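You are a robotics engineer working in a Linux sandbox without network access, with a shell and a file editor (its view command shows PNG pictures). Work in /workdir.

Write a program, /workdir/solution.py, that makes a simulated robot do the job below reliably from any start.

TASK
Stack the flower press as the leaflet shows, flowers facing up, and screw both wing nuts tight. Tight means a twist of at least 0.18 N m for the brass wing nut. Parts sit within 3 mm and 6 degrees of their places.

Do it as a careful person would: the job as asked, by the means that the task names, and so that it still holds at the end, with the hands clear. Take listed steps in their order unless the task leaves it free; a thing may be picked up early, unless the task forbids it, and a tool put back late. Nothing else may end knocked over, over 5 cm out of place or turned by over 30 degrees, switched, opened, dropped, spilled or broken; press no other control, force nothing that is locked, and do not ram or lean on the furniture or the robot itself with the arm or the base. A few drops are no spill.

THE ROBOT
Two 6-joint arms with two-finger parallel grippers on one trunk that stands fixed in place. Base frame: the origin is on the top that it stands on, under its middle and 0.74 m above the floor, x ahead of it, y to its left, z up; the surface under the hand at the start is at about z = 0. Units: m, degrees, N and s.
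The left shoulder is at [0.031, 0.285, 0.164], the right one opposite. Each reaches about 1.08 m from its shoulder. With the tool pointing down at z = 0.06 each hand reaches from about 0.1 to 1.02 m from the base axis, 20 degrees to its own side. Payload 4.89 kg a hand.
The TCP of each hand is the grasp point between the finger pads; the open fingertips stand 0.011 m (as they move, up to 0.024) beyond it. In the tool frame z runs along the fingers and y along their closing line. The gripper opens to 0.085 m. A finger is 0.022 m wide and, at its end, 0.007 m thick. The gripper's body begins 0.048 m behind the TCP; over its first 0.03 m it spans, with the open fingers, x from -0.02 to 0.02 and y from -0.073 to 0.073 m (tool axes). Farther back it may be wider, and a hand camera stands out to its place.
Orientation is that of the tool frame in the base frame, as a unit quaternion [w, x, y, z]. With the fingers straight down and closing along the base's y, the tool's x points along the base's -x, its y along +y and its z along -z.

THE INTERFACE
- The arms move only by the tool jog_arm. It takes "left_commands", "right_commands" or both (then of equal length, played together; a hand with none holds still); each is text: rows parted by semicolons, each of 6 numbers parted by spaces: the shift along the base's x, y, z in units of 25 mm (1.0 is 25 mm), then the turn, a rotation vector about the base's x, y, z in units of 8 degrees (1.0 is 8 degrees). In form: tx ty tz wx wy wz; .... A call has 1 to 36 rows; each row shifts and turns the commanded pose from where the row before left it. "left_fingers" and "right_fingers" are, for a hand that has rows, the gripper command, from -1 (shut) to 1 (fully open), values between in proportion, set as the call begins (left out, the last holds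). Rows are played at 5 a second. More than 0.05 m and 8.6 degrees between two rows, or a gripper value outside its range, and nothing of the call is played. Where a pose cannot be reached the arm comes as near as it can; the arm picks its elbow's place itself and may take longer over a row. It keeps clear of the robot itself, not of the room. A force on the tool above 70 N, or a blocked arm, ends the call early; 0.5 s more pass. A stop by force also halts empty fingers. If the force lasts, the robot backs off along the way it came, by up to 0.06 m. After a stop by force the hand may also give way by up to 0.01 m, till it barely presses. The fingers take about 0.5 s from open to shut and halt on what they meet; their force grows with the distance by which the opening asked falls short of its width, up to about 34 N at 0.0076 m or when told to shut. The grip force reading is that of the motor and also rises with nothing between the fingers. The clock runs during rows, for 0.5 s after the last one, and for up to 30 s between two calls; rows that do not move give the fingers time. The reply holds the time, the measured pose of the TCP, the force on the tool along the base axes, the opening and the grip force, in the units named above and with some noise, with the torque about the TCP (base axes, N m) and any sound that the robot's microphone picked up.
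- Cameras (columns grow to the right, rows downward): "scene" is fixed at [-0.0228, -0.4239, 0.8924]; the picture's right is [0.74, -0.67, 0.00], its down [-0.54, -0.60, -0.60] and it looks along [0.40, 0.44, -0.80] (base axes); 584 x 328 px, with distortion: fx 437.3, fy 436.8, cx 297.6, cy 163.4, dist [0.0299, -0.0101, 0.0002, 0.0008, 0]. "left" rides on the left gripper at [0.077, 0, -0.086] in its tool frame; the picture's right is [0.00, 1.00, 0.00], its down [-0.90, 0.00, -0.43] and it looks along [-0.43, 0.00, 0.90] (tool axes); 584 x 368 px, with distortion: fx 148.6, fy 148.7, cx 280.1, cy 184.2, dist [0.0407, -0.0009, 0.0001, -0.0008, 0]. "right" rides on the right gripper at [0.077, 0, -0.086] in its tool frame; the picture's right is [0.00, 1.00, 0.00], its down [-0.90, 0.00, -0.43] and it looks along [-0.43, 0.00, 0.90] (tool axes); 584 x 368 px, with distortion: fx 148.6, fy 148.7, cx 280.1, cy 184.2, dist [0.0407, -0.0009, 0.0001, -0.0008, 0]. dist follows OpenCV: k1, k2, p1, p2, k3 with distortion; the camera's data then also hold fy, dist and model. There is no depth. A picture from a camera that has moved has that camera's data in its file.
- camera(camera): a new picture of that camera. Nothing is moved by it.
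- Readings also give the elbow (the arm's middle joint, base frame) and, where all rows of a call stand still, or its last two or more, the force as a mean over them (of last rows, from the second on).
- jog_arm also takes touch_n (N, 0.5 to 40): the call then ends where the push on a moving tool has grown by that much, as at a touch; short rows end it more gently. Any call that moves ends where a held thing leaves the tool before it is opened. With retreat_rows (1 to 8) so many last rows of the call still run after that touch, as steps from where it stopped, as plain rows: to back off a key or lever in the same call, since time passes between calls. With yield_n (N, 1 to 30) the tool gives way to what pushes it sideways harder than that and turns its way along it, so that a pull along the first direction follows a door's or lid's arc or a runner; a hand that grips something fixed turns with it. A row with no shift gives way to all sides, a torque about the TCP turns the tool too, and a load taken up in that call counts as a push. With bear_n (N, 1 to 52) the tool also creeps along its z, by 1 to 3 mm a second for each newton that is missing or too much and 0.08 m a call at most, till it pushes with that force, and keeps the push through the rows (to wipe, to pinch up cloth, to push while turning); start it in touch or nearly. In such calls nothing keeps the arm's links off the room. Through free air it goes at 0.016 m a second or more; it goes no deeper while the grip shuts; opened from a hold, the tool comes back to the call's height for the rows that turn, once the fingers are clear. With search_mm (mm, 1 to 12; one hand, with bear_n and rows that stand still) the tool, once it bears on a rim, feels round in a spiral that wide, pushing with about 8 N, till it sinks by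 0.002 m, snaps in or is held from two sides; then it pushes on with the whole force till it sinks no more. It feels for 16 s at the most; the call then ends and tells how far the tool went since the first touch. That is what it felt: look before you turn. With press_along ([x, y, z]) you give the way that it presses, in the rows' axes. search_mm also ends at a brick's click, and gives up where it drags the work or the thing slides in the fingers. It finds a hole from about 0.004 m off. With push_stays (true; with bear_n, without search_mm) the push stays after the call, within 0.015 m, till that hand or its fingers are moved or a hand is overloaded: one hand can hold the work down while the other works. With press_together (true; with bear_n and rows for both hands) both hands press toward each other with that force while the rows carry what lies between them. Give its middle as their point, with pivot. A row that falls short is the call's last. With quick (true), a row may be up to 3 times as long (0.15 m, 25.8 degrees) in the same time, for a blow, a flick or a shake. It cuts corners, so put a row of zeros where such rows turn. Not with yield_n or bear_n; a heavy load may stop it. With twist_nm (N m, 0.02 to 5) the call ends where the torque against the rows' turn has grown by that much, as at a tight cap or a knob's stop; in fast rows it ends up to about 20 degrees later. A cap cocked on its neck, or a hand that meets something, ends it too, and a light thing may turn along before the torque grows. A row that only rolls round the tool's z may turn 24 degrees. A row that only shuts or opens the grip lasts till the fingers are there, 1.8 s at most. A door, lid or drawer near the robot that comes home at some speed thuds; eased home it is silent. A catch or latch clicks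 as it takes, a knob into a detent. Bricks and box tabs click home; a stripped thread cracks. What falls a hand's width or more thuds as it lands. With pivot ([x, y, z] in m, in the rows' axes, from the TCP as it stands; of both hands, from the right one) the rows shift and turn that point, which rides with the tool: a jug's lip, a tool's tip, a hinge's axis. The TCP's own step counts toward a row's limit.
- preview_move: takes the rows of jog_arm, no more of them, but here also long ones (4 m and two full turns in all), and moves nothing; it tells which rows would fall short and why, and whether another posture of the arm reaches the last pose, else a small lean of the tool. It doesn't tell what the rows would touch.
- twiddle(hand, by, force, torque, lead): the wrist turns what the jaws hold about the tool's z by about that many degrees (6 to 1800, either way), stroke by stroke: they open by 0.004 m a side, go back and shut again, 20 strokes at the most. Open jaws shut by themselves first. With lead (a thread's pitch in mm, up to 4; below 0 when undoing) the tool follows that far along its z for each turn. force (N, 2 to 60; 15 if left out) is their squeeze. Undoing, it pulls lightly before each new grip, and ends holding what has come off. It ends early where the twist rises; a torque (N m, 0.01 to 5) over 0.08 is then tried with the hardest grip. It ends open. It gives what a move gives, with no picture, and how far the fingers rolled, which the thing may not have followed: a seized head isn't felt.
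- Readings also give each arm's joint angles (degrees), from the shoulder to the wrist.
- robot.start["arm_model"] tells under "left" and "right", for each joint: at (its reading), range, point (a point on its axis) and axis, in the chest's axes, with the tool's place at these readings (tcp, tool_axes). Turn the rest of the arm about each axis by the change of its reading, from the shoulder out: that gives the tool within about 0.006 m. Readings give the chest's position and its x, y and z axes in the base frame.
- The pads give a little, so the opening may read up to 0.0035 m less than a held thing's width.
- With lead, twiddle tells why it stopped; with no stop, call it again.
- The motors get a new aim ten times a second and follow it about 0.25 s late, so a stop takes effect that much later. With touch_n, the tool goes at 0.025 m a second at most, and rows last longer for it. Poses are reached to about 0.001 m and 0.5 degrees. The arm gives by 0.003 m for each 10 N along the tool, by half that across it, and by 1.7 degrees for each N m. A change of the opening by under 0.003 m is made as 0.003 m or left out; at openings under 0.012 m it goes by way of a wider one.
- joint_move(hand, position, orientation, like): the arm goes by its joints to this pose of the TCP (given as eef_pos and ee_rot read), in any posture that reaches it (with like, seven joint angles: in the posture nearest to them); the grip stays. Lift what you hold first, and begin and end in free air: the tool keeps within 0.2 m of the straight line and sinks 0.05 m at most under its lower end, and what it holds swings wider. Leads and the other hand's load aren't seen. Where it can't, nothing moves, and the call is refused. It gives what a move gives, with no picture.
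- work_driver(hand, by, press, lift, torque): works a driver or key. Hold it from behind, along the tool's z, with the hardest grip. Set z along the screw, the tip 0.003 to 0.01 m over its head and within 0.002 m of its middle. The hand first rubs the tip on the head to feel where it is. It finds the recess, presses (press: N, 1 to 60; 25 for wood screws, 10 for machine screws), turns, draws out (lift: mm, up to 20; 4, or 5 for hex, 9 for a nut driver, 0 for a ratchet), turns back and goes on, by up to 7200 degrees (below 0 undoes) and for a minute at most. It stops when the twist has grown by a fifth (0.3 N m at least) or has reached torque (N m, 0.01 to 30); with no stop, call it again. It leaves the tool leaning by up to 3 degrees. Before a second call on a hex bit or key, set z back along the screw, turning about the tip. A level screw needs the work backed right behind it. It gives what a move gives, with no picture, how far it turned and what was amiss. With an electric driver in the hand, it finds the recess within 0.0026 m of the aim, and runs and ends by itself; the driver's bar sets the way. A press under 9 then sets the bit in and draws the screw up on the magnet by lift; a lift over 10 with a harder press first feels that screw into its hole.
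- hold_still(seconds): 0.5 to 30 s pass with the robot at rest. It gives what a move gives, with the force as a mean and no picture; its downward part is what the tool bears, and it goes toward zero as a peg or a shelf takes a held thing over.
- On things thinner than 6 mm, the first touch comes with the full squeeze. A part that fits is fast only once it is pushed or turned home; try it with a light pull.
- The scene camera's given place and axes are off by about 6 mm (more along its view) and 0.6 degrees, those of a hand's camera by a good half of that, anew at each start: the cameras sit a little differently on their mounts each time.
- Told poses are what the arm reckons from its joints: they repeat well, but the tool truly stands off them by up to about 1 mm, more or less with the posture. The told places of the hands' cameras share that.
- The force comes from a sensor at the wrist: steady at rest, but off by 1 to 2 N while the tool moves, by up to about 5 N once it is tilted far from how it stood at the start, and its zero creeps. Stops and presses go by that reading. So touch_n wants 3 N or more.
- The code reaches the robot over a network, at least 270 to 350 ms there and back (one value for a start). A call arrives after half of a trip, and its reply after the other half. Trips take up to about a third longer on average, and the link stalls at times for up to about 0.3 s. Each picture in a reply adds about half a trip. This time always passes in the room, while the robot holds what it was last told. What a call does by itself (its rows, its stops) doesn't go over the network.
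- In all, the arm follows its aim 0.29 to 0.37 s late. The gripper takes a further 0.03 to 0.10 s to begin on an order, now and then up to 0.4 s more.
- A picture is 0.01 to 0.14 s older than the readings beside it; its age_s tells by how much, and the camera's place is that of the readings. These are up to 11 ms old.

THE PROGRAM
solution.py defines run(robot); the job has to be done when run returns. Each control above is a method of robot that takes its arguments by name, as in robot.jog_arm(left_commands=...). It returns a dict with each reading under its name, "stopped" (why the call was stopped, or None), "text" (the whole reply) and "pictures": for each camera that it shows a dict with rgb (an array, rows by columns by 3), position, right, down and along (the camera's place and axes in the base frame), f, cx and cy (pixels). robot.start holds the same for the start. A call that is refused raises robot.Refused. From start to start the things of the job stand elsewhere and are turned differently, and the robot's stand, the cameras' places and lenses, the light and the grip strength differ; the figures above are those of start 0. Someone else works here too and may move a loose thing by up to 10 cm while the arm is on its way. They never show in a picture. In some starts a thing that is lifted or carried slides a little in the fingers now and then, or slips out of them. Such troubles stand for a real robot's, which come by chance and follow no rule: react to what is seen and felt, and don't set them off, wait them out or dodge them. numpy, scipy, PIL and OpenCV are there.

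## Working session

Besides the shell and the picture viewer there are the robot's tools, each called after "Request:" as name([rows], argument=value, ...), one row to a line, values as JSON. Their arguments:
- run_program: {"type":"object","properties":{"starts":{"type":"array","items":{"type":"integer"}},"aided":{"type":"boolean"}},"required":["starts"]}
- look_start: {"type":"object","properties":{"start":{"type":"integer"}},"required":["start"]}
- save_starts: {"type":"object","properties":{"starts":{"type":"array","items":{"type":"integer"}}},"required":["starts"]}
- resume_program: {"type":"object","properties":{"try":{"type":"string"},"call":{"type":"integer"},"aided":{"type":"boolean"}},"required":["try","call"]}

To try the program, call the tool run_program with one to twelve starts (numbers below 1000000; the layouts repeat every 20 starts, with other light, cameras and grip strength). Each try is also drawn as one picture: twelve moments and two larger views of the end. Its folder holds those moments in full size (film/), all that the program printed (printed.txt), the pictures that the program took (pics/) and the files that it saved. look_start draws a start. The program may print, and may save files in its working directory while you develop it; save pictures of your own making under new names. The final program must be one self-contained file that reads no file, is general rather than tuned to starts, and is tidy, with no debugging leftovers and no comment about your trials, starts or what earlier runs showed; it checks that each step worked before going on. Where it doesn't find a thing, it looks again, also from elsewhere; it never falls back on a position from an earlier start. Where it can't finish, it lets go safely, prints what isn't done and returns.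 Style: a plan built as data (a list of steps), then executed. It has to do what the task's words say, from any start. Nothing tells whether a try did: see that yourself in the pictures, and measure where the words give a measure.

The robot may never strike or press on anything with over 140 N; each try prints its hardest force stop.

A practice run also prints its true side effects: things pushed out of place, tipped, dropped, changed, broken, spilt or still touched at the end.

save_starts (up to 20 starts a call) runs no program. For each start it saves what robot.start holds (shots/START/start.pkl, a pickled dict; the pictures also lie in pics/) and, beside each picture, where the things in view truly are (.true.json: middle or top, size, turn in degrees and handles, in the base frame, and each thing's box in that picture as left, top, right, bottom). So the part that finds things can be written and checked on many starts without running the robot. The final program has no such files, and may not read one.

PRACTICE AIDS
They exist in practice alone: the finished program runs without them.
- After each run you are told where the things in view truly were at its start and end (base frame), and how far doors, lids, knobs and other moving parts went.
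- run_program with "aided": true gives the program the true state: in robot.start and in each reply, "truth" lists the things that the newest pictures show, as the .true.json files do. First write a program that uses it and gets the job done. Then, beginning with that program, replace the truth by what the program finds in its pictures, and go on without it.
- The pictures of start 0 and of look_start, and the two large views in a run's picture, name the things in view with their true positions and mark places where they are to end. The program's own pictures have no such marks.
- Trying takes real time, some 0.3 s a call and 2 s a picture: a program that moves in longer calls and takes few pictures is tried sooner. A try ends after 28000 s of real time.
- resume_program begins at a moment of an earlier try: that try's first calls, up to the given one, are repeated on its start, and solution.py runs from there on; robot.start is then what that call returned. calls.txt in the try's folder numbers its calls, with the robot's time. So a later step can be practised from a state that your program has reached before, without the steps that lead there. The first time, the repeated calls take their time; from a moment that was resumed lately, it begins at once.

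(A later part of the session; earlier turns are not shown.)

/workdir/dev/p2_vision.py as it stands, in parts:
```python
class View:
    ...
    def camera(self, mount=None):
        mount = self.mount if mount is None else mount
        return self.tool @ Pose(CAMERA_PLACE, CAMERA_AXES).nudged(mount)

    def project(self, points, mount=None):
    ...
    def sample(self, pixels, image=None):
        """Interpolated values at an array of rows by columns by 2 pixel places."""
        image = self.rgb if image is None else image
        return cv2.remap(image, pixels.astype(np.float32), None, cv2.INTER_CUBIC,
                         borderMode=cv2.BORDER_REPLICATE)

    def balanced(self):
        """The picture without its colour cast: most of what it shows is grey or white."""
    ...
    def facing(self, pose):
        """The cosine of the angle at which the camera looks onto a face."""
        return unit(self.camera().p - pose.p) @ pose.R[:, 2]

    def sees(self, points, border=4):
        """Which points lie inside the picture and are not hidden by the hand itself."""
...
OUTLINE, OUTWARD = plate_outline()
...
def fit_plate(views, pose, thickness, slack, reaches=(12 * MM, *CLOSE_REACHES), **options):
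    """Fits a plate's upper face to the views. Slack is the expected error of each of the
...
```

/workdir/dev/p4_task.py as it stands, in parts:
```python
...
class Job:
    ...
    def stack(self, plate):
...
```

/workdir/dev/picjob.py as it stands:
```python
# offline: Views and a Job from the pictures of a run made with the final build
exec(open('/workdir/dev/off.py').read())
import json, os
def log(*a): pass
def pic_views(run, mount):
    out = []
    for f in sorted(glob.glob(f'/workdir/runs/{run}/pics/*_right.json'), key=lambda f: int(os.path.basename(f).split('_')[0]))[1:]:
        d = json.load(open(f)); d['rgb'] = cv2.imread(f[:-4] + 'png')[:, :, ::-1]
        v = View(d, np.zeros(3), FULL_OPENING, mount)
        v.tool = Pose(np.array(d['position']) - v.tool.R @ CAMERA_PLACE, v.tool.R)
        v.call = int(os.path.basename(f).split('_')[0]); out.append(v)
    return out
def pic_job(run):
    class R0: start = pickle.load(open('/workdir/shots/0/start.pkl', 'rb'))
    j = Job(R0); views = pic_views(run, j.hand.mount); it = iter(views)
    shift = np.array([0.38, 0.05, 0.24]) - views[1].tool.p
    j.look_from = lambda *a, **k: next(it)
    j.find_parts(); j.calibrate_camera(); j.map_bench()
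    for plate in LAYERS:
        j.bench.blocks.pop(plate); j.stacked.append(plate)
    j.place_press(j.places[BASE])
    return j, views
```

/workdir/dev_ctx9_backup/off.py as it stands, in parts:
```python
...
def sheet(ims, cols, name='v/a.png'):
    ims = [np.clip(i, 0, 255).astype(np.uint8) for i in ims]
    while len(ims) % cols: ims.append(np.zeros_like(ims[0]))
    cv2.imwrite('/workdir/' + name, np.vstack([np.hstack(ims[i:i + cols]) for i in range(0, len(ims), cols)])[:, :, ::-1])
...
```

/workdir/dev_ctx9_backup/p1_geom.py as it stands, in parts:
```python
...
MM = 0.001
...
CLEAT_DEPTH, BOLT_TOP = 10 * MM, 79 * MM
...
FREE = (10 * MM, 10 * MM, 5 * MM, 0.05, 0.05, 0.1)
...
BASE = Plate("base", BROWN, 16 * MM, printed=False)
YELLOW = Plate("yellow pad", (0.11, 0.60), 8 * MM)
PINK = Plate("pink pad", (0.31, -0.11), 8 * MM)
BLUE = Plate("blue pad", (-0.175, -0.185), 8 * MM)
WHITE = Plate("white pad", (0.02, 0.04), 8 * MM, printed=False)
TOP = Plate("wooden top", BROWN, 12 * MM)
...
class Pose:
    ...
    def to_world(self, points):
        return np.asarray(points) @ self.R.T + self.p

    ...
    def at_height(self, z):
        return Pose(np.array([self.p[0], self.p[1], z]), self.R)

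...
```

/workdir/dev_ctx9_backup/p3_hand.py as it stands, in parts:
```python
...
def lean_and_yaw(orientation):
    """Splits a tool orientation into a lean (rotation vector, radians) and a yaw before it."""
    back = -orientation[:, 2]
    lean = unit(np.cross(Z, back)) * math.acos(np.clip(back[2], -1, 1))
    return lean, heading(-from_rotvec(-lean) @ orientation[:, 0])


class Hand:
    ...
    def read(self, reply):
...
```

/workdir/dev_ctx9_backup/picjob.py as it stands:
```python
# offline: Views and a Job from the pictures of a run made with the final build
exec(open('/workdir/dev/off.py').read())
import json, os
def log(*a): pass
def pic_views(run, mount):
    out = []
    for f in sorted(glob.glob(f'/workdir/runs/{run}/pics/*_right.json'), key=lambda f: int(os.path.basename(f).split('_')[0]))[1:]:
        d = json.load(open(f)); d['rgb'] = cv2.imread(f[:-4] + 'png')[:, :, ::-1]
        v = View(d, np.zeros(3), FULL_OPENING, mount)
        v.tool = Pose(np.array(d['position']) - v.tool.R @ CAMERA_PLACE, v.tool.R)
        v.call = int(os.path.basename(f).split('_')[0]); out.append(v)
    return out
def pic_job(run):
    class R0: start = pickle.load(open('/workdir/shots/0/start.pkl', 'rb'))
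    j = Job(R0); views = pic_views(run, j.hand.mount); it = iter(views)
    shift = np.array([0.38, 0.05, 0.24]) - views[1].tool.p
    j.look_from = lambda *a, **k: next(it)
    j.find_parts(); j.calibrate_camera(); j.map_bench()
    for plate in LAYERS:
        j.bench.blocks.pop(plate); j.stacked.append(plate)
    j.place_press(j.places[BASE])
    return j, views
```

```bash
cd /workdir && cat dev/p1_geom.py && cat dev/p3_hand.py
```

```text
"""Stack the flower press as its leaflet shows and screw both wing nuts tight."""
import functools
import itertools
import math
from dataclasses import dataclass, field, replace
from typing import Callable

import cv2
import numpy as np
from scipy.optimize import least_squares
from scipy.spatial.transform import Rotation

MM = 0.001
X, Y, Z = np.eye(3)

# The kit.
PLATE_SIZE = PLATE_LENGTH, PLATE_WIDTH = 180 * MM, 52 * MM
HOLE_OFFSET, HOLE_RADIUS = 72 * MM, 3.7 * MM
BOSS_RADIUS, BOSS_HEIGHT, WING_THICKNESS = 7.5 * MM, 8.7 * MM, 3.5 * MM
WING_OUTLINE = np.array([[5.5, 0.9], [14.85, 5], [17.3, 16.45], [15.55, 18.6], [11, 18.5],
                         [5.5, 9.3]]) * MM
THREAD_PITCH = 1 * MM
BOARD_SIZE, BOARD_TOP, BASE_SETBACK = (300 * MM, 680 * MM), 11 * MM, 55 * MM
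RISER_SIZE, RISER_TOP, RISER_OFFSET = (12 * MM, 42 * MM), 21 * MM, 45 * MM
CLEAT_DEPTH, BOLT_TOP = 10 * MM, 79 * MM
LEAFLET_SLOPE = math.tan(math.radians(27))
WORK_AREA = (0.10, -0.45), (0.62, 0.52)

# Expected errors of a pose before it is fitted: x, y, z and the turns about them.
LEVEL = (10 * MM, 10 * MM, 5 * MM, 1e-4, 1e-4, 0.1)
FREE = (10 * MM, 10 * MM, 5 * MM, 0.05, 0.05, 0.1)
RESTING = (3 * MM, 3 * MM, 0.1 * MM, 0.002, 0.002, 0.1)
IN_HAND = (MM, MM, 0.3 * MM, 0.1, 0.1, 0.1)

# The hand, in its tool frame.
DOWN = np.diag([-1.0, 1.0, -1.0])
FULL_OPENING = 85 * MM
CAMERA_PLACE = np.array([77, 0, -86]) * MM
CAMERA_AXES = np.array([[0, -0.9028, -0.43], [1, 0, 0], [0, -0.43, 0.9028]])


def turn(axis, degrees):
    """The rotation matrix for a turn about an axis."""
    return Rotation.from_rotvec(unit(axis) * math.radians(degrees)).as_matrix()


def from_rotvec(vector):
    return Rotation.from_rotvec(vector).as_matrix()


def to_rotvec(matrix):
    """The rotation vector of a matrix, in degrees."""
    return Rotation.from_matrix(matrix).as_rotvec(degrees=True)


def unit(vector):
    vector = np.asarray(vector, float)
    return vector / np.maximum(np.linalg.norm(vector, axis=-1, keepdims=True), 1e-12)


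def angle_between(one, other):
    return math.degrees(math.acos(np.clip(unit(one) @ unit(other), -1, 1)))


def heading(vector):
    return math.degrees(math.atan2(vector[1], vector[0]))


def wrap(degrees, period=360.0):
    return (degrees + period / 2) % period - period / 2


def tip_reach(opening):
    """How far the fingertips stand beyond the TCP; they swing forward as they shut."""
    swing = 37 * MM - (FULL_OPENING - opening) / 2
    return math.sqrt((57.5 * MM) ** 2 - swing ** 2) - 33 * MM


@dataclass(frozen=True)
class Plate:
    """A layer of the press, with the tint of its front. All backs are plain brown."""
    name: str
    tint: tuple
    thickness: float
    printed: bool = True


BROWN = (0.21, 0.30)
BASE = Plate("base", BROWN, 16 * MM, printed=False)
YELLOW = Plate("yellow pad", (0.11, 0.60), 8 * MM)
PINK = Plate("pink pad", (0.31, -0.11), 8 * MM)
BLUE = Plate("blue pad", (-0.175, -0.185), 8 * MM)
WHITE = Plate("white pad", (0.02, 0.04), 8 * MM, printed=False)
TOP = Plate("wooden top", BROWN, 12 * MM)
LAYERS = (YELLOW, PINK, BLUE, WHITE, TOP)  # the leaflet's order, from the base up


@dataclass
class Pose:
    """A place and an orientation, whose columns are the frame's axes."""
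    p: np.ndarray
    R: np.ndarray = field(default_factory=lambda: np.eye(3))

    def __matmul__(self, other):
        return Pose(self.p + self.R @ other.p, self.R @ other.R)

    def inverse(self):
        return Pose(-self.R.T @ self.p, self.R.T)

    def to_world(self, points):
        return np.asarray(points) @ self.R.T + self.p

    def to_local(self, points):
        return (np.asarray(points) - self.p) @ self.R

    def nudged(self, step):
        """Shifted by step[:3] and turned about its own origin by step[3:] (radians)."""
        return Pose(self.p + step[:3], from_rotvec(step[3:]) @ self.R)

    def shifted(self, shift):
        return Pose(self.p + shift, self.R)

    def advanced(self, distance):
        """Shifted along its own z."""
        return self.shifted(distance * self.R[:, 2])

    def at_height(self, z):
        return Pose(np.array([self.p[0], self.p[1], z]), self.R)

    @property
    def yaw(self):
        return heading(self.R[:, 0])

    @property
    def tilt(self):
        return angle_between(self.R[:, 2], Z)


def flat_pose(x, y, z, yaw=0.0):
    return Pose(np.array([x, y, z], float), turn(Z, yaw))


class Trouble(Exception):
    """A step did not go as planned."""


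def downward(x, y, z, yaw=0.0):
    """A tool pose with the fingers straight down; the camera looks in the direction of yaw."""
    return Pose(np.array([x, y, z], float), turn(Z, yaw) @ DOWN)


def lean_and_yaw(orientation):
    """Splits a tool orientation into a lean (rotation vector, radians) and a yaw before it."""
    back = -orientation[:, 2]
    lean = unit(np.cross(Z, back)) * math.acos(np.clip(back[2], -1, 1))
    return lean, heading(-from_rotvec(-lean) @ orientation[:, 0])


class Hand:
    """One arm with its gripper and its camera."""

    SHIFT_UNIT, TURN_UNIT, MOST_ROWS = 25 * MM, 8.0, 36
    WRIST_RANGE = 168.0

    def __init__(self, robot, side):
        self.robot, self.side = robot, side
        self.mount = np.zeros(6)
        self.asked = FULL_OPENING
        self.foot = np.array(robot.start["arm_model"][side]["point"][0][:2])
        self.read(robot.start)

    def read(self, reply):
        w, x, y, z = reply[f"{self.side}_ee_rot"]
        self.pose = Pose(np.array(reply[f"{self.side}_eef_pos"]),
                         Rotation.from_quat([x, y, z, w]).as_matrix())
        self.force = np.array(reply[f"{self.side}_force"])
        self.torque = np.array(reply[f"{self.side}_torque"])
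        self.opening = reply[f"{self.side}_grip_width"]
        self.stopped = reply["stopped"]

    def rows(self, steps):
        scale = [self.SHIFT_UNIT] * 3 + [self.TURN_UNIT] * 3
        return ";".join(" ".join(f"{v:.4f}" for v in step / scale) for step in np.array(steps))

    def jog(self, steps, opening=None, **options):
        """Plays steps (shift in m, turn in degrees). Returns whether all of them were played."""
        if opening is not None:
            self.asked = float(np.clip(opening, 0, FULL_OPENING))
            options[f"{self.side}_fingers"] = 2 * self.asked / FULL_OPENING - 1
        for first in range(0, len(steps), self.MOST_ROWS):
            options[f"{self.side}_commands"] = self.rows(steps[first:first + self.MOST_ROWS])
            self.read(self.robot.jog_arm(**options))
            if self.stopped and "left the tool" in self.stopped:
                raise Trouble("the part slipped out of the fingers")
            if self.stopped:
                return False
        return True

    def free_yaw(self, point):
        """The yaw at which the wrist stands in the middle of its range, at a point."""
        reach = point[:2] - self.foot
        offset = math.degrees(math.asin(min(0.127 / np.linalg.norm(reach), 1)))
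        return heading(reach) + (offset if self.side == "left" else -offset)

    def can_roll_to(self, pose):
        return abs(wrap(lean_and_yaw(pose.R)[1] - self.free_yaw(pose.p))) < self.WRIST_RANGE

    def can_reach(self, *targets):
        """Whether the arm could go through the targets without falling short."""
        rows = self.rows(self.route(targets, stride=0.2, twist=30))
        reply = self.robot.preview_move(**{f"{self.side}_commands": rows})
        log("   preview", reply["text"][:200])
        return "fall short" not in reply["text"]

    def route(self, targets, stride, twist=8.4):
        """Steps along straight lines through the targets, never rolling the wrist past its end."""
        steps, here = [], self.pose
        for target in targets:
            ends = []
            for pose in (here, target):
                lean, yaw = lean_and_yaw(pose.R)
                middle = self.free_yaw(pose.p)
                ends.append(np.array([*pose.p, *lean, middle + wrap(yaw - middle)]))
            change = ends[1] - ends[0]
            if target is not targets[-1] and np.abs(change).max() < 1e-6:
                continue
            swing = math.degrees(np.linalg.norm(change[3:6])) + abs(change[6])
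            count = max(1, math.ceil(np.linalg.norm(change[:3]) / stride), math.ceil(swing / twist))
            for k in range(1, count + 1):
                state = ends[0] + change * k / count
                pose = Pose(state[:3], from_rotvec(state[3:6]) @ turn(Z, state[6]) @ DOWN)
                steps.append([*(pose.p - here.p), *to_rotvec(pose.R @ here.R.T)])
                here = pose
            if count > 1 and target is not targets[-1]:
                steps.append(np.zeros(6))
        return steps

    def move(self, *targets, stride=35 * MM, **options):
        """Goes through the targets; raises if the hand is stopped or falls short."""
        for way in (targets, targets[-1:]):
            if not self.jog(self.route(way, stride), **options):
                raise Trouble(f"the hand was stopped: {self.stopped}")
            miss = np.linalg.norm(self.pose.p - targets[-1].p)
            if not 5 * MM < miss < 25 * MM:
                break
        if miss > 8 * MM:
            raise Trouble("the hand cannot reach its aim")

    def settle(self, target, within=0.25 * MM):
        """Takes out what is left of the way to a pose in free air."""
        for _ in range(4):
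            shift, twist = target.p - self.pose.p, to_rotvec(target.R @ self.pose.R.T)
            if np.linalg.norm(shift) < within and np.linalg.norm(twist) < 0.25:
                return
            self.jog(self.route([target], 10 * MM) + [np.zeros(6)])

    def shift(self, way, stride=20 * MM, **options):
        """Shifts the commanded pose. Returns whether the whole way was gone."""
        count = max(1, math.ceil(np.linalg.norm(way) / stride))
        return self.jog([[*(np.array(way) / count), 0, 0, 0]] * count, **options)

    def feel(self, way, force=4):
        """Creeps along a way until it touches something. Returns whether it did."""
        return not self.shift(way, stride=3 * MM, touch_n=force)

    def roll(self, degrees, sink=0.0, stride=8.0, **options):
        """Turns about the vertical while sinking. Returns whether the whole turn was made."""
        count = max(1, math.ceil(abs(degrees) / stride))
        return self.jog([np.array([0, 0, -sink, 0, 0, degrees]) / count] * count, **options)

    @property
    def yaw(self):
        """The yaw of a downward hand, counted on from the middle of the wrist's range."""
        middle = self.free_yaw(self.pose.p)
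        return middle + wrap(lean_and_yaw(self.pose.R)[1] - middle)

    def grip(self, opening):
        self.jog([np.zeros(6)], opening)

    @property
    def holds(self):
        return self.opening > self.asked + 1.5 * MM

    def rest(self):
        """Stands still for a moment, which gives steady force readings."""
        self.jog([np.zeros(6)] * 2)

    def look(self):
        picture = self.robot.camera(camera=self.side)["pictures"][self.side]
        return View(picture, self.pose.p, self.opening, self.mount)

    def over(self, point, height, yaw):
        """The downward pose that puts the camera straight above a point."""
        pose = downward(point[0], point[1], height, yaw)
        return pose.shifted(-(pose.R @ (CAMERA_PLACE + self.mount[:3])) * [1, 1, 0])
```

```bash
cd /workdir && cat dev/p2_vision.py; cat dev/off.py; cat dev/final.py; cat dev/build.sh
```

```text
class View:
    """A picture of a hand's camera, tied to the tool pose at which it was taken."""

    def __init__(self, picture, tcp, opening, mount):
        self.rgb = picture["rgb"].astype(np.float32)
        self.size = np.array(self.rgb.shape[1::-1])
        self.focal = np.array([picture["f"], picture.get("fy", picture["f"])])
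        self.centre = np.array([picture["cx"], picture["cy"]])
        self.dist = np.array(picture.get("dist", np.zeros(5)), float)
        axes = np.column_stack([picture["right"], picture["down"], picture["along"]])
        self.tool = Pose(np.array(tcp), Rotation.from_matrix(axes @ CAMERA_AXES.T).as_matrix())
        self.opening = opening
        self.mount = mount

    def camera(self, mount=None):
        mount = self.mount if mount is None else mount
        return self.tool @ Pose(CAMERA_PLACE, CAMERA_AXES).nudged(mount)

    def project(self, points, mount=None):
        local = self.camera(mount).to_local(points)
        depth = np.maximum(local[..., 2], 1e-3)
        x, y = np.clip(local[..., 0] / depth, -3, 3), np.clip(local[..., 1] / depth, -3, 3)
        k1, k2, p1, p2, k3 = self.dist
        r2 = x * x + y * y
        radial = 1 + r2 * (k1 + r2 * (k2 + r2 * k3))
        u = x * radial + 2 * p1 * x * y + p2 * (r2 + 2 * x * x)
        v = y * radial + 2 * p2 * x * y + p1 * (r2 + 2 * y * y)
        return np.stack([u, v], -1) * self.focal + self.centre

    def sample(self, pixels, image=None):
        """Interpolated values at an array of rows by columns by 2 pixel places."""
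        image = self.rgb if image is None else image
        return cv2.remap(image, pixels.astype(np.float32), None, cv2.INTER_CUBIC,
                         borderMode=cv2.BORDER_REPLICATE)

    def balanced(self):
        """The picture without its colour cast: most of what it shows is grey or white."""
        colours = self.rgb[: self.size[1] * 2 // 3 : 2, ::2].reshape(-1, 3)
        colours = tint(colours[(colours.min(axis=1) > 45) & (colours.max(axis=1) < 250)])[:, :2]
        cast = np.zeros(2)
        for spread in (0.25, 0.15, 0.08, 0.08):
            near = np.linalg.norm(colours - cast, axis=1) < spread
            cast = np.median(colours[near], axis=0) if near.any() else cast
        gains = np.exp([-cast[0], 0, cast[1]])
        return np.minimum(self.rgb * gains / gains.min(), 255).astype(np.float32)

    def paint(self, image, value, pose, size, depth=0.0):
        """Sets the pixels of an image that show a block, given by the pose of its upper face."""
        steps = np.linspace(-0.5, 0.5, 9)
        grid = itertools.product(steps * size[0], steps * size[1], (0, -depth))
        points = pose.to_world(list(grid))
        pixels = self.project(points[self.camera().to_local(points)[:, 2] > 0.02])
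        if len(pixels):
            cv2.fillConvexPoly(image, cv2.convexHull(np.int32(pixels.round())), value)

    def facing(self, pose):
        """The cosine of the angle at which the camera looks onto a face."""
        return unit(self.camera().p - pose.p) @ pose.R[:, 2]

    def sees(self, points, border=4):
        """Which points lie inside the picture and are not hidden by the hand itself."""
        pixels = self.project(points)
        seen = np.all((pixels > border) & (pixels < self.size - 1 - border), axis=-1)
        seen &= self.camera().to_local(points)[..., 2] > 0.01
        eye = CAMERA_PLACE + self.mount[:3]
        rays = self.tool.to_local(points) - eye
        tip, inner = tip_reach(self.opening) + 3 * MM, self.opening / 2 - 3 * MM
        for x, front in ((20 * MM, -15 * MM), (12 * MM, tip), (0, tip), (-12 * MM, tip)):
            share = (x - eye[0]) / np.minimum(rays[..., 0], -1e-9)
            side = np.abs(eye[1] + share * rays[..., 1])
            ahead = eye[2] + share * rays[..., 2]
            outer = inner + 18 * MM + np.clip(tip - 20 * MM - ahead, 0, 40 * MM)
            fingers = (ahead < front) & (side > inner) & (side < outer)
            body = (ahead < -32 * MM) & (side < outer)
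            seen &= ~((share < 1) & (fingers | body))
        return seen


def other_face(pose, thickness):
    return pose @ Pose(-thickness * Z, turn(X, 180))


def plate_outline():
    """Points on the edges of a plate's upper face, with the directions that lead off it."""
    points, outward = [], []
    for sign in (-1, 1):
        for x in np.linspace(-0.47, 0.47, 28) * PLATE_LENGTH:
            points.append([x, sign * PLATE_WIDTH / 2, 0])
            outward.append(sign * Y)
        for y in np.linspace(-0.42, 0.42, 12) * PLATE_WIDTH:
            points.append([sign * PLATE_LENGTH / 2, y, 0])
            outward.append(sign * X)
        for angle in range(0, 360, 30):
            radial = turn(Z, angle) @ X
            points.append(sign * HOLE_OFFSET * X + HOLE_RADIUS * radial)
            outward.append(-radial)
    return np.array(points), np.array(outward)


OUTLINE, OUTWARD = plate_outline()
ON_HOLE = np.abs(OUTLINE[:, 1]) < HOLE_RADIUS * 1.01
ON_HOLE &= np.abs(OUTLINE[:, 0]) < HOLE_OFFSET + HOLE_RADIUS * 1.01
EDGE_BIAS = 0.2  # pixels by which blur may make a bright face look larger or smaller
CLOSE_REACHES = 4 * MM, 1.5 * MM, MM


@dataclass
class Edges:
    """Where a view shows points of a plate's outline, measured across the edge."""
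    view: View
    points: np.ndarray
    pixels: np.ndarray
    normals: np.ndarray
    expected: int

    def misfit(self, pose, mount=None):
        drawn = self.view.project(pose.to_world(self.points), mount)
        return np.sum((drawn - self.pixels) * self.normals, axis=1)


def find_edges(view, pose, thickness, reach, use=True, solid=False):
    """Looks up to reach metres either way for the first colour step off the plate's face. For a
    solid colour, where the flanks look like the face, it takes the nearest step off the body."""
    points, outward = pose.to_world(OUTLINE), OUTWARD @ pose.R.T
    pixels = view.project(points)
    along = unit(view.project(points + MM * np.cross(pose.R[:, 2], outward)) - pixels)
    across = view.project(points + MM * outward) - pixels
    normals = unit(across - along * np.sum(across * along, axis=1, keepdims=True))
    scale = np.sum(across * normals, axis=1) / MM
    flank = np.sum((view.project(points - thickness * pose.R[:, 2]) - pixels) * normals, axis=1)
    points -= np.outer(solid & ~ON_HOLE & (flank > 0), thickness * pose.R[:, 2])
    pixels = view.project(points)
    usable = use & view.sees(points) & view.sees(points + 2 * MM * outward) & (scale > 200)
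    usable &= view.facing(pose) > 0.25
    if reach < 2 * MM:
        distinct = solid | (flank < 0.3) | (flank > 3.5)
        usable &= np.where(ON_HOLE, scale * HOLE_RADIUS > 2.2, distinct)
    else:
        usable &= ~ON_HOLE
    steps = np.arange(-16, 16.01, 0.25)
    line = pixels[:, None] + steps[:, None] * normals[:, None]
    spread = np.where(ON_HOLE, 0.3, 1.0)[:, None, None] * along[:, None]
    profile = sum(view.sample(line + k * spread) for k in (-1, 0, 1)) / 3
    profile = cv2.GaussianBlur(profile, (15, 1), 2.0)
    slope = np.linalg.norm(np.gradient(profile, steps, axis=1), axis=2)
    window = np.abs(steps) <= np.clip(reach * scale, 1.5, 14)[:, None]
    peak = np.zeros_like(window)
    peak[:, 1:-1] = (slope[:, 1:-1] >= slope[:, :-2]) & (slope[:, 1:-1] > slope[:, 2:])
    strongest = np.max(slope * window, axis=1, keepdims=True)
    peak &= window & (slope > np.maximum(6.0, 0.45 * strongest))
    index = np.flatnonzero(usable & peak.any(axis=1))
    at = np.argmin(np.where(peak[index], np.abs(steps) if solid else steps, np.inf), axis=1)
    before, top, after = (slope[index, at + k] for k in (-1, 0, 1))
    offset = steps[at] + 0.125 * (before - after) / (before - 2 * top + after)
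    found = pixels[index] + offset[:, None] * normals[index]
    return Edges(view, pose.to_local(points[index]), found, normals[index], int(usable.sum()))


def fit_plate(views, pose, thickness, slack, reaches=(12 * MM, *CLOSE_REACHES), **options):
    """Fits a plate's upper face to the views. Slack is the expected error of each of the
    pose's six numbers. Returns the pose and the share of its outline that the views confirm."""
    state, slack = np.zeros(7), np.array([*slack, EDGE_BIAS])
    for reach in reaches:
        edges = [find_edges(view, pose.nudged((state * slack)[:6]), thickness, reach, **options)
                 for view in views]

        def misfit(share):
            step = share * slack
            moved = pose.nudged(step[:6])
            return np.concatenate([e.misfit(moved) + step[6] for e in edges] + [0.3 * share])

        blur = 1.0 if reach > 2 * MM else 0.3
        fit = least_squares(misfit, state, loss="cauchy", f_scale=blur)
        state = fit.x
    confirmed = np.sum(np.abs(fit.fun[:-7]) < 0.6)
    return pose.nudged((state * slack)[:6]), confirmed / max(sum(e.expected for e in edges), 30)


def calibrate(views, plates, mount):
    """Finds how the camera really sits on the hand, from level plates (pose, thickness) seen in
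    many views. Changes mount in place. Returns the plates' poses and the median share of an
    outline that the views confirm."""
    poses = [pose for pose, _ in plates]
    units = np.array([MM, MM, MM, 0.01, 0.01, 0.01])
    for reach in (8 * MM, *CLOSE_REACHES):
        edges = [(k, find_edges(view, pose, plates[k][1], reach))
                 for k, pose in enumerate(poses) for view in views]
        edges = [(k, e) for k, e in edges if len(e.points) > 8]

        def moved(state):
            return [pose.nudged(units * [x, y, 0, 0, 0, yaw])
                    for pose, (x, y, yaw) in zip(poses, state[7:].reshape(-1, 3))]

        def misfit(state):
            now, trial = moved(state), mount + state[:6] * units
            return np.concatenate([e.misfit(now[k], trial) + state[6] for k, e in edges]
                                  + [0.01 * state])

        fit = least_squares(misfit, np.zeros(7 + 3 * len(poses)), loss="cauchy",
                            f_scale=1.0 if reach > 2 * MM else 0.3)
        mount += fit.x[:6] * units
        poses = moved(fit.x)
    return poses, np.median([fit_plate(views, pose, thickness, RESTING, (MM,))[1]
                             for pose, (_, thickness) in zip(poses, plates)])


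def tint(rgb):
    """A colour's log ratios red over green and green over blue, and its log brightness."""
    logs = np.log(np.maximum(rgb, 0) + 3)
    return np.stack([logs[..., 0] - logs[..., 1], logs[..., 1] - logs[..., 2], logs.mean(-1)], -1)


def tint_distance(rgb, colour):
    """How far colours are from a tint, of which a bright picture may clip some channels."""
    shades = np.exp([colour[0], 0, -colour[1]])
    weakest = np.argmin(shades)
    exposure = np.minimum(rgb[..., weakest] / shades[weakest], 300 / shades.max())
    expected = np.minimum(exposure[..., None] * shades + 3 * (shades - 1), 255)
    return np.linalg.norm((tint(rgb) - tint(expected))[..., :2], axis=-1)


class Map:
    """The work area as seen from above, pieced together from views. It shows the level z, or,
    given a bench, the surface that far above the bench."""

    CELL = 2 * MM

    def __init__(self, views, z, bench=None):
        xs, ys = (np.arange(a, b, self.CELL) for a, b in zip(*WORK_AREA))
        self.points = np.stack([*np.meshgrid(xs, ys, indexing="ij"),
                                np.full((len(xs), len(ys)), z)], -1)
        if bench:
            self.points[..., 2] += bench.height(self.points)
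        self.rgb = np.zeros(self.points.shape, np.float32)
        steepest = np.zeros(self.points.shape[:2])
        for view in views:
            steep = unit(view.camera().p - self.points)[..., 2] * view.sees(self.points)
            if bench:
                steep *= ~bench.hides(self.points, view.camera().p)
            better = steep > steepest
            self.rgb[better] = view.sample(view.project(self.points), view.balanced())[better]
            steepest = np.maximum(steep, steepest)
        self.seen = steepest > 0.4

    def brass_spots(self):
        """The middles of brass blobs of about a wing nut's size, the plainest first. Wood whose
        red is clipped would look like brass, so that red is made good."""
        red, green, blue = np.moveaxis(self.rgb, -1, 0)
        red = np.where(red > 245, np.maximum(red, green * math.exp(BROWN[0])), red)
        brass = cv2.blur(brassiness(np.dstack([red, green, blue])) * self.seen, (3, 3))
        count, labels = cv2.connectedComponents(np.uint8(brass > 0.06))
        blobs = [labels == label for label in range(1, count)]
        blobs = [blob for blob in blobs if 100 < blob.sum() * (self.CELL / MM) ** 2 < 1800]
        blobs.sort(key=lambda blob: -np.sum(brass[blob] ** 2))
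        log("   blobs", [np.sum(brass[blob] ** 2) for blob in blobs])
        return [np.median(self.points[blob], axis=0) for blob in blobs]

    def likeness(self, colour):
        """How much each cell looks like a plate of this tint; a white one has to be bright."""
        distance = tint_distance(self.rgb, colour)
        if colour == WHITE.tint:
            whiteness = 2 * tint(self.rgb)[..., 2] - 10 * np.maximum(distance - 0.06, 0)
            return np.maximum(whiteness, np.percentile(whiteness[self.seen], 30))
        return np.exp(-0.5 * (distance / (0.05 + 0.12 * np.linalg.norm(colour))) ** 2)

    def plates(self, colour, count):
        """The poses of the best plate-shaped patches of a tint, best first."""
        likeness = self.likeness(colour).astype(np.float32)
        likeness[~self.seen] = np.median(likeness[self.seen])
        rows, columns = likeness.shape
        side = int(math.hypot(rows, columns))
        length, width = (int(size / self.CELL) for size in (PLATE_LENGTH, PLATE_WIDTH))
        best, yaws = np.zeros_like(likeness), np.zeros_like(likeness)
        for yaw in range(0, 180, 5):
            warp = cv2.getRotationMatrix2D((columns / 2, rows / 2), 90 - yaw, 1)
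            warp[:, 2] += (side - columns) / 2, (side - rows) / 2
            turned = cv2.warpAffine(likeness, warp, (side, side), borderMode=cv2.BORDER_REPLICATE)
            inside = cv2.blur(turned, (length - 5, width - 5))
            flanks, ends = cv2.blur(turned, (length - 5, 3)), cv2.blur(turned, (3, width - 5))
            around = [np.roll(flanks, k * (width // 2 + 4), 0) for k in (-1, 1)]
            around += [np.roll(ends, k * (length // 2 + 7), 1) for k in (-1, 1)]
            score = inside - (np.max(around, 0) + np.mean(around, 0)) / 2
            score = cv2.warpAffine(score, warp, (columns, rows), flags=cv2.WARP_INVERSE_MAP)
            yaws[score > best] = yaw
            best = np.maximum(best, score)
        best *= self.seen
        found = []
        while len(found) < count and best.max() > 0.2:
            cell = np.unravel_index(np.argmax(best), best.shape)
            found.append(flat_pose(*self.points[cell], yaws[cell]))
            away = np.abs(found[-1].to_local(self.points))
            best[(away[..., 0] < 0.8 * PLATE_LENGTH) & (away[..., 1] < 0.8 * PLATE_WIDTH)] = 0
        return found


def face_of(view, pose):
    """The colour of a plate's face, and whether its middle strip carries a print. Unlike a
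    shadow or the wood's grain, a print changes in sharp steps along the plate."""
    spots = [[[x, y, 0] for x in np.linspace(-40, 40, 41)] for y in (-21, -9, -5, 0, 5, 9, 21)]
    points = pose.to_world(np.array(spots) * MM)
    colours, seen = view.sample(view.project(points), view.balanced()), view.sees(points)
    pairs = seen[1:-1, 3:] & seen[1:-1, :-3]
    if pairs.sum() < 50:
        return None, False
    steps = np.abs(tint(colours[1:-1, 3:]) - tint(colours[1:-1, :-3]))[pairs] / [0.1, 0.15, 0.25]
    log("      print", np.mean(steps.max(axis=1) > 1))
    return np.median(colours[seen], axis=0), np.mean(steps.max(axis=1) > 1) > 0.1


def bolt_tip(view, guess):
    """The middle of a steel bolt's tip that is seen from straight above, against the wood."""
    steps = np.linspace(-7, 7, 57) * MM
    offsets = np.stack([*np.meshgrid(steps, steps), np.zeros((57, 57))], -1)
    radius = np.linalg.norm(offsets, axis=-1)
    for _ in range(4):
        rgb = view.sample(view.project(guess + offsets), view.balanced())
        warmth = rgb[..., 0] - rgb[..., 2]
        wood = np.median(warmth[(radius > 6 * MM) & (radius < 7 * MM)])
        steel = np.clip((0.8 - warmth / max(wood, 10)) / 0.6, 0, 1) * (radius < 6 * MM)
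        if not 12 < steel.sum() * (steps[1] - steps[0]) ** 2 / MM ** 2 < 60:
            return None
        guess = guess + np.tensordot(steel, offsets, 2) / steel.sum()
    return guess


def find_leaflet(views, edge):
    """The foot line of the leaflet behind the board's edge: where the views agree on its print."""
    across, up = np.meshgrid(np.linspace(-0.2, 0.2, 140), np.linspace(0.005, 0.2, 70))
    face = np.stack([up * LEAFLET_SLOPE, across, up], -1)
    greys = [view.rgb.mean(axis=-1) for view in views]
    seen = np.array([view.sees(edge.to_world(face + 30 * MM * X)) for view in views])

    def agreement(foot):
        images = [view.sample(view.project(foot.to_world(face)), grey)
                  for view, grey in zip(views, greys)]
        prints = seen * [cv2.GaussianBlur(image, (0, 0), 0.8) - cv2.GaussianBlur(image, (0, 0), 4)
                         for image in images]
        squares = np.sum(prints ** 2, axis=0)
        return np.sum(prints.sum(axis=0) ** 2 - squares) / np.sum(squares * (seen.sum(axis=0) - 1))

    foot = edge @ Pose(36 * MM * X)
    for count, gap, yaw in ((12, 3 * MM, 2.0), (3, MM, 0.7), (2, 0.4 * MM, 0.3)):
        foot = max((foot @ flat_pose(i * gap, 0, 0, k * yaw)
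                    for i in range(-count, count + 1) for k in range(-2, 3)), key=agreement)
    log("leaflet", edge.to_local(foot.p), foot.yaw, agreement(foot))
    return foot if agreement(foot) > 0.4 else edge
import pickle, glob, time, sys
for _f in sorted(glob.glob('/workdir/dev/p[0-9]*.py')): exec(compile(open(_f).read(), _f, 'exec'))
np.set_printoptions(precision=2, suppress=True, linewidth=200)
def log(*a): print(*a)
def load_views(run):
    f = open(glob.glob(f'/workdir/runs/{run}*/views.pkl')[0], 'rb'); out = []
    while True:
        try: d = pickle.load(f)
        except EOFError: return out
        v = View.__new__(View); v.__dict__.update(d); v.rgb = d['rgb'].astype(np.float32); v.tool = Pose(*d['tool']); out.append(v)
def sheet(ims, cols, name='v/a.png'):
    ims = [np.clip(i, 0, 255).astype(np.uint8) for i in ims]
    while len(ims) % cols: ims.append(np.zeros_like(ims[0]))
    cv2.imwrite('/workdir/' + name, np.vstack([np.hstack(ims[i:i + cols]) for i in range(0, len(ims), cols)])[:, :, ::-1])
def crop(v, point, h=40, k=4, polys=(), text=''):
    c = v.project(np.array(point)).round().astype(int); c = np.clip(c, 0, v.size - 1)
    im = cv2.copyMakeBorder(v.rgb, h, h, h, h, 0)[c[1]:c[1] + 2 * h, c[0]:c[0] + 2 * h]
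    im = np.clip(cv2.resize(im, None, fx=k, fy=k, interpolation=cv2.INTER_CUBIC), 0, 255).astype(np.uint8)
    for p in polys: cv2.polylines(im, [cv2.convexHull((((v.project(p) - c + h) + .5) * k - .5).astype(np.float32)).round().astype(np.int32)], True, (0, 255, 255), 1)
    cv2.putText(im, text or str(getattr(v, 'call', '')), (3, 14), 0, 0.5, (255, 0, 0), 1)
    return im
def views004(s, side, tag):
    M = pickle.load(open('/workdir/dev/mounts.pkl', 'rb')); out = []
    for d in pickle.load(open(f'/workdir/runs/004_start{s}/log.pkl', 'rb')):
        if d['side'] == side and d['tag'] == tag:
            v = View(d['pic'], d['p'], d['w'], M[s, side]); v.truth = d['truth']; out.append(v)
    return out
def nutcrop(v, pose, h=40, k=3, text=''):
    return crop(v, pose.to_world(NUT_MIDDLE), h, k, [pose.to_world(b) for b in NUT_BODIES], text)
def nutinfo(p):
    return 'c %s axis head %.0f tilt %.1f roll %.1f spanhead %.0f low %.1f' % (p.to_world(9.4*MM*Z)*1000, heading(p.R[:,2]), p.tilt, math.degrees(math.asin(p.R[2,0])), p.yaw, p.to_world(NUT_POINTS)[:,2].min()*1000)
def load_job(run, step, nth=0):
    class R0: start=pickle.load(open('/workdir/shots/0/start.pkl','rb'))
    def _bench(d):
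        b = Bench.__new__(Bench); b.__dict__.update(d); return b
    r=[l.rstrip('\n').split('\t') for l in open(glob.glob(f'/workdir/runs/{run}*/states.txt')[0]) if step in l.split('\t')[1]][nth]
    j=Job(R0); j.hand.mount[:]=eval(r[2]); j.__dict__.update(eval(r[3],globals(),{'_bench':_bench}))
    if 'stack_top' in j.__dict__ and j.__dict__['stack_top']>0.07: j.stacked=[BASE,*LAYERS]
    return j
"""Builds the final solution.py from dev/p*.py without the log lines."""
import ast, glob, re, sys
src = ''.join(open(f).read().strip('\n') + '\n\n\n' for f in sorted(glob.glob('/workdir/dev/p[0-9]*.py')))
lines = [l for l in src.split('\n') if not re.match(r'\s*log\(', l)]
src = re.sub(r'\n{4,}', '\n\n\n', '\n'.join(lines)).rstrip('\n') + '\n'
tree = ast.parse(src)
assert not re.search(r'(?<![\w.])log\(', src)
open('/workdir/solution.py', 'w').write(src)
# unused names
names = [n.id for n in ast.walk(tree) if isinstance(n, ast.Name) and isinstance(n.ctx, ast.Load)] + [n.attr for n in ast.walk(tree) if isinstance(n, ast.Attribute) and isinstance(n.ctx, ast.Load)]
for n in ast.walk(tree):
    if isinstance(n, (ast.FunctionDef, ast.ClassDef)) and n.name not in names and not n.name.startswith('__'): print('unused def', n.name)
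    if isinstance(n, ast.FunctionDef):
        loads = {m.id for m in ast.walk(n) if isinstance(m, ast.Name) and isinstance(m.ctx, ast.Load)}
        stores = {m.id for m in ast.walk(n) if isinstance(m, ast.Name) and isinstance(m.ctx, ast.Store)} | {a.arg for a in n.args.args}
        for s in stores - loads - {'_', 'self'}: print('unused local', n.name, s)
    if isinstance(n, ast.Attribute) and isinstance(n.ctx, ast.Store) and n.attr not in names: print('unused attr', n.attr)
for n in tree.body:
    if isinstance(n, ast.Assign):
        for m in ast.walk(n):
            if isinstance(m, ast.Name) and isinstance(m.ctx, ast.Store) and m.id not in names: print('unused global', m.id)
import builtins
defined = set(dir(builtins)) | {n.name for n in ast.walk(tree) if isinstance(n, (ast.FunctionDef, ast.ClassDef))} | {n.id for n in ast.walk(tree) if isinstance(n, ast.Name) and isinstance(n.ctx, ast.Store)} | {a.arg for a in ast.walk(tree) if isinstance(a, ast.arg)} | {(a.asname or a.name).split('.')[0] for a in ast.walk(tree) if isinstance(a, ast.alias)} | {h.name for h in ast.walk(tree) if isinstance(h, ast.ExceptHandler)}
for n in ast.walk(tree):
    if isinstance(n, ast.Name) and n.id not in defined: print('undefined', n.id, n.lineno)
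for k, l in enumerate(src.split('\n'), 1):
    if len(l) > 100: print('long', k, len(l))
print(src.count('\n'), 'lines')
#!/bin/bash
# build.sh X : dev build with debug + dev/X.py as the run()
cd /workdir; cat dev/p[0-9]*.py dev/debug.py dev/$1.py > solution.py; python3 -m py_compile solution.py
```

```bash
cd /workdir && head -c 1500 runs/026_start226/calls.txt; ls runs/026_start226/pics | wc -l; python3 -c "
import json
d=json.load(open('shots/6/pics/000_scene.true.json'))
print(json.dumps(d)[:3500])"
```

```text
1 2.8 s jog_arm
2 5.0 s jog_arm
3 7.0 s jog_arm
4 8.4 s jog_arm
5 8.7 s camera
6 11.8 s jog_arm
7 13.2 s jog_arm
8 13.6 s camera
9 16.7 s jog_arm
10 18.0 s jog_arm
11 18.4 s camera
12 25.1 s jog_arm
13 26.5 s jog_arm
14 26.9 s camera
15 30.6 s jog_arm
16 32.1 s jog_arm
17 32.5 s camera
18 35.4 s jog_arm
19 36.8 s jog_arm
20 37.1 s camera
21 40.8 s jog_arm
22 42.3 s jog_arm
23 42.6 s camera
24 48.3 s jog_arm
25 49.7 s jog_arm
26 50.1 s camera
27 54.0 s jog_arm
28 55.4 s jog_arm
29 55.7 s camera
30 58.6 s jog_arm
31 59.9 s jog_arm
32 60.2 s camera
33 68.1 s jog_arm
34 69.5 s jog_arm
35 69.8 s camera
36 76.0 s jog_arm
37 77.4 s jog_arm
38 77.8 s camera
39 84.0 s jog_arm
40 85.5 s jog_arm
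41 85.8 s camera
42 92.1 s jog_arm
43 93.4 s jog_arm
44 93.8 s camera
45 101.0 s jog_arm
46 102.3 s jog_arm
47 102.7 s camera
48 106.0 s jog_arm
49 107.4 s jog_arm
50 107.7 s camera
51 109.6 s jog_arm
52 111.0 s jog_arm
53 111.3 s camera
54 113.2 s jog_arm
55 114.6 s jog_arm
56 115.9 s jog_arm
57 117.4 s jog_arm
58 119.5 s jog_arm
59 121.6 s jog_arm
60 124.4 s jog_arm
61 125.7 s jog_arm
62 127.1 s jog_arm
63 128.3 s jog_arm
64 131.4 s jog_arm
65 132.9 s jog_arm
66 133.2 s camera
67 136.5 s jog_arm
68 137.9 s jog_arm
69 138.4 s camera
70 142.3 s jog_arm
71 143.7 s jog_arm
72 144.0 s camera
73 156.0 s jog_arm
74 157.4 s jog_arm
75 157.7 s camera
76 160.7 s jog_arm
77 162.2 s jog_arm
78 162.5 s camera
79 165.6 s jog_arm
80 167.0 s jog_arm
81 167.3 s camera
82 182.3 s jog_arm
83 183.6 s jog_arm
84 1210
{"time_s": 0.0, "things": [{"name": "yellow blotter pad", "centre": [0.22, -0.14, 0.025], "size": [0.18, 0.052, 0.008], "yaw": -90.0, "tilt": 0, "foot_top_z": [0.021, 0.029], "box": [240, 254, 307, 325]}, {"name": "pink blotter pad", "centre": [0.305, 0.32, 0.025], "size": [0.18, 0.052, 0.008], "yaw": -90.0, "tilt": 0, "foot_top_z": [0.021, 0.029], "box": [176, 125, 226, 173]}, {"name": "blue blotter pad", "centre": [0.305, -0.14, 0.025], "size": [0.18, 0.052, 0.008], "yaw": -90.0, "tilt": 0, "foot_top_z": [0.021, 0.029], "box": [272, 233, 342, 304]}, {"name": "white cover pad", "centre": [0.22, 0.32, 0.025], "size": [0.18, 0.052, 0.008], "yaw": -90.0, "tilt": 0, "foot_top_z": [0.021, 0.029], "box": [149, 138, 198, 189]}, {"name": "flower press top", "centre": [0.37, 0.09, 0.027], "size": [0.18, 0.052, 0.012], "yaw": -90.0, "tilt": 0, "foot_top_z": [0.021, 0.033], "box": [240, 161, 298, 217]}, {"name": "brass wing nut", "centre": [0.411, -0.047, 0.019], "size": [0.035, 0.015,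 0.019], "yaw": -76.0, "tilt": 90, "foot_top_z": [0.011, 0.026], "box": [307, 212, 321, 223]}, {"name": "brass wing nut", "centre": [0.481, -0.094, 0.009], "size": [0.035, 0.015, 0.019], "yaw": 15.0, "tilt": 85, "foot_top_z": [-0.007, 0.024], "box": [345, 213, 356, 221]}, {"name": "flower press leaflet", "centre": [0.601, 0.09, 0.133], "size": [0.42, 0.193, 0.265], "yaw": -90.0, "tilt": 0, "foot_top_z": [0.0, 0.265], "box": [264, 31, 430, 220]}, {"name": "grey project board", "centre": [0.32, 0.09, 0.011], "size": [0.68, 0.3, 0.021], "yaw": -90.0, "tilt": 0, "foot_top_z": [0.0, 0.021], "box": [139, 107, 392, 330]}, {"name": "flower press base", "centre": [0.265, 0.09, 0.045], "size": [0.18, 0.052, 0.068], "yaw": -90.0, "tilt": 0, "foot_top_z": [0.011, 0.079], "box": [205, 176, 264, 243]}]}
```

```bash
cd /workdir && cat > dev/t_end0.py <<'E'
exec(open('/workdir/dev/picjob.py').read())
run = sys.argv[1]
j, views = pic_job(run)
for v in views[:60]:
    print(v.call, (v.tool.p*1000).round(), round(lean_and_yaw(v.tool.R)[1]))
print({p.name: (h.p*1000, h.yaw) for p, h in j.homes.items()})
E
python3 dev/t_end0.py 026_start226
```

```text
6 [ 380. -171.  240.] 0
10 [380.  49. 240.] 0
13 [380. 268. 240.] 0
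18 [318. 146. 141.] 0
22 [347.  87. 130.] 90
26 [267. 256. 130.] 90
30 [287.  25. 150.] 170
34 [308. -14. 129.] 0
38 [268. -84. 130.] -90
42 [347.  86. 130.] -90
46 [266.  95. 114.] 90
50 [264. -62. 115.] -90
54 [266. 238. 115.] 90
58 [264.  82. 115.] -90
62 [ 220. -141.  135.] 20
66 [ 220. -141.  135.] 90
69 [ 220. -142.   73.] 90
85 [ 220. -141.  136.] 20
89 [ 219. -141.  135.] 90
93 [ 220. -141.  135.] 170
97 [ 380. -171.  240.] 0
100 [380.  48. 240.] 0
104 [380. 269. 240.] 0
108 [248. -10. 135.] 24
111 [247. -11. 135.] 94
115 [247. -11. 135.] 175
137 [ 220. -142.  135.] 20
141 [ 219. -141.  135.] 90
144 [ 219. -141.  135.] 170
148 [ 237. -140.   74.] 89
162 [265.  89. 115.] 90
173 [265.  89. 135.] 90
176 [304. 319. 135.] 20
180 [305. 319. 135.] 90
183 [305. 318.  73.] 90
189 [264.  90. 116.] 90
200 [265.  89. 135.] 90
204 [ 304. -141.  135.] 20
207 [ 305. -141.  135.] 90
210 [ 305. -141.   73.] 90
220 [265.  89. 116.] 90
231 [265.  89. 135.] 90
234 [220. 319. 135.] 20
237 [220. 319. 135.] 90
240 [219. 319.  74.] 90
254 [265.  89. 115.] 90
264 [265.  89. 134.] 90
267 [369.  90. 136.] 20
270 [370.  89. 134.] 90
274 [369.  89.  73.] 90
287 [265.  89. 116.] 90
297 [264.  89. 145.] 90
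300 [ 381. -171.  240.] 0
303 [379.  48. 241.] 0
306 [379. 269. 239.] 0
310 [411. -43. 111.] 70
313 [411. -43. 110.] 0
316 [412. -44. 110.] -70
319 [406. -44.  62.] 13
335 [412. -46. 110.] 70
{'yellow pad': (array([ 219.9 , -141.11,   29.  ]), 90.02028388837417), 'pink pad': (array([304.66, 318.28,  29.  ]), 90.012997654079), 'blue pad': (array([ 304.8 , -141.05,   29.  ]), 89.97938550873414), 'white pad': (array([219.58, 318.52,  29.  ]), 90.0227751732397), 'wooden top': (array([369.62,  88.73,  33.  ]), 90.06667292658234)}
```

```bash
cd /workdir && cat > dev/t_end1.py <<'E'
exec(open('/workdir/dev/picjob.py').read())
run = sys.argv[1]
j, views = pic_job(run)
V = {v.call: v for v in views}
def rect(v, pose):
    xs, ys = np.meshgrid(np.linspace(-90, 90, 541), np.linspace(26, -26, 157))
    pts = pose.to_world(np.stack([xs, ys, 0 * xs], -1) * MM)
    return v.sample(v.project(pts), v.balanced())
ims = []
for plate, a, b in ((YELLOW, 66, 162), (PINK, 180, 189), (BLUE, 207, 220), (WHITE, 237, 254), (TOP, 270, 287)):
    hover = j.places[BASE].at_height(BOLT_TOP + plate.thickness + 14 * MM)
    pose, share = fit_plate([V[b]], hover, plate.thickness, FREE)
    print(plate.name, share, pose.p * 1000)
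    best = max(j.overview, key=lambda v: v.facing(j.homes[plate]) * v.sees(j.homes[plate].to_world(OUTLINE)).mean() / np.linalg.norm(v.camera().p - j.homes[plate].p))
    ims += [rect(best, j.homes[plate]), rect(V[a], j.homes[plate]), rect(V[b], pose)]
sheet(ims, 3)
sheet([V[162].rgb, V[10].rgb], 2, 'v/b.png')
E
python3 dev/t_end1.py 026_start226
```

```text
yellow pad 0.9333333333333333 [264.99  88.77 101.7 ]
pink pad 0.8666666666666667 [264.23  89.19 103.2 ]
blue pad 0.9166666666666666 [264.8   88.67 102.33]
white pad 0.9666666666666667 [264.61  89.67 102.54]
wooden top 0.9166666666666666 [265.33  88.46 106.83]
```

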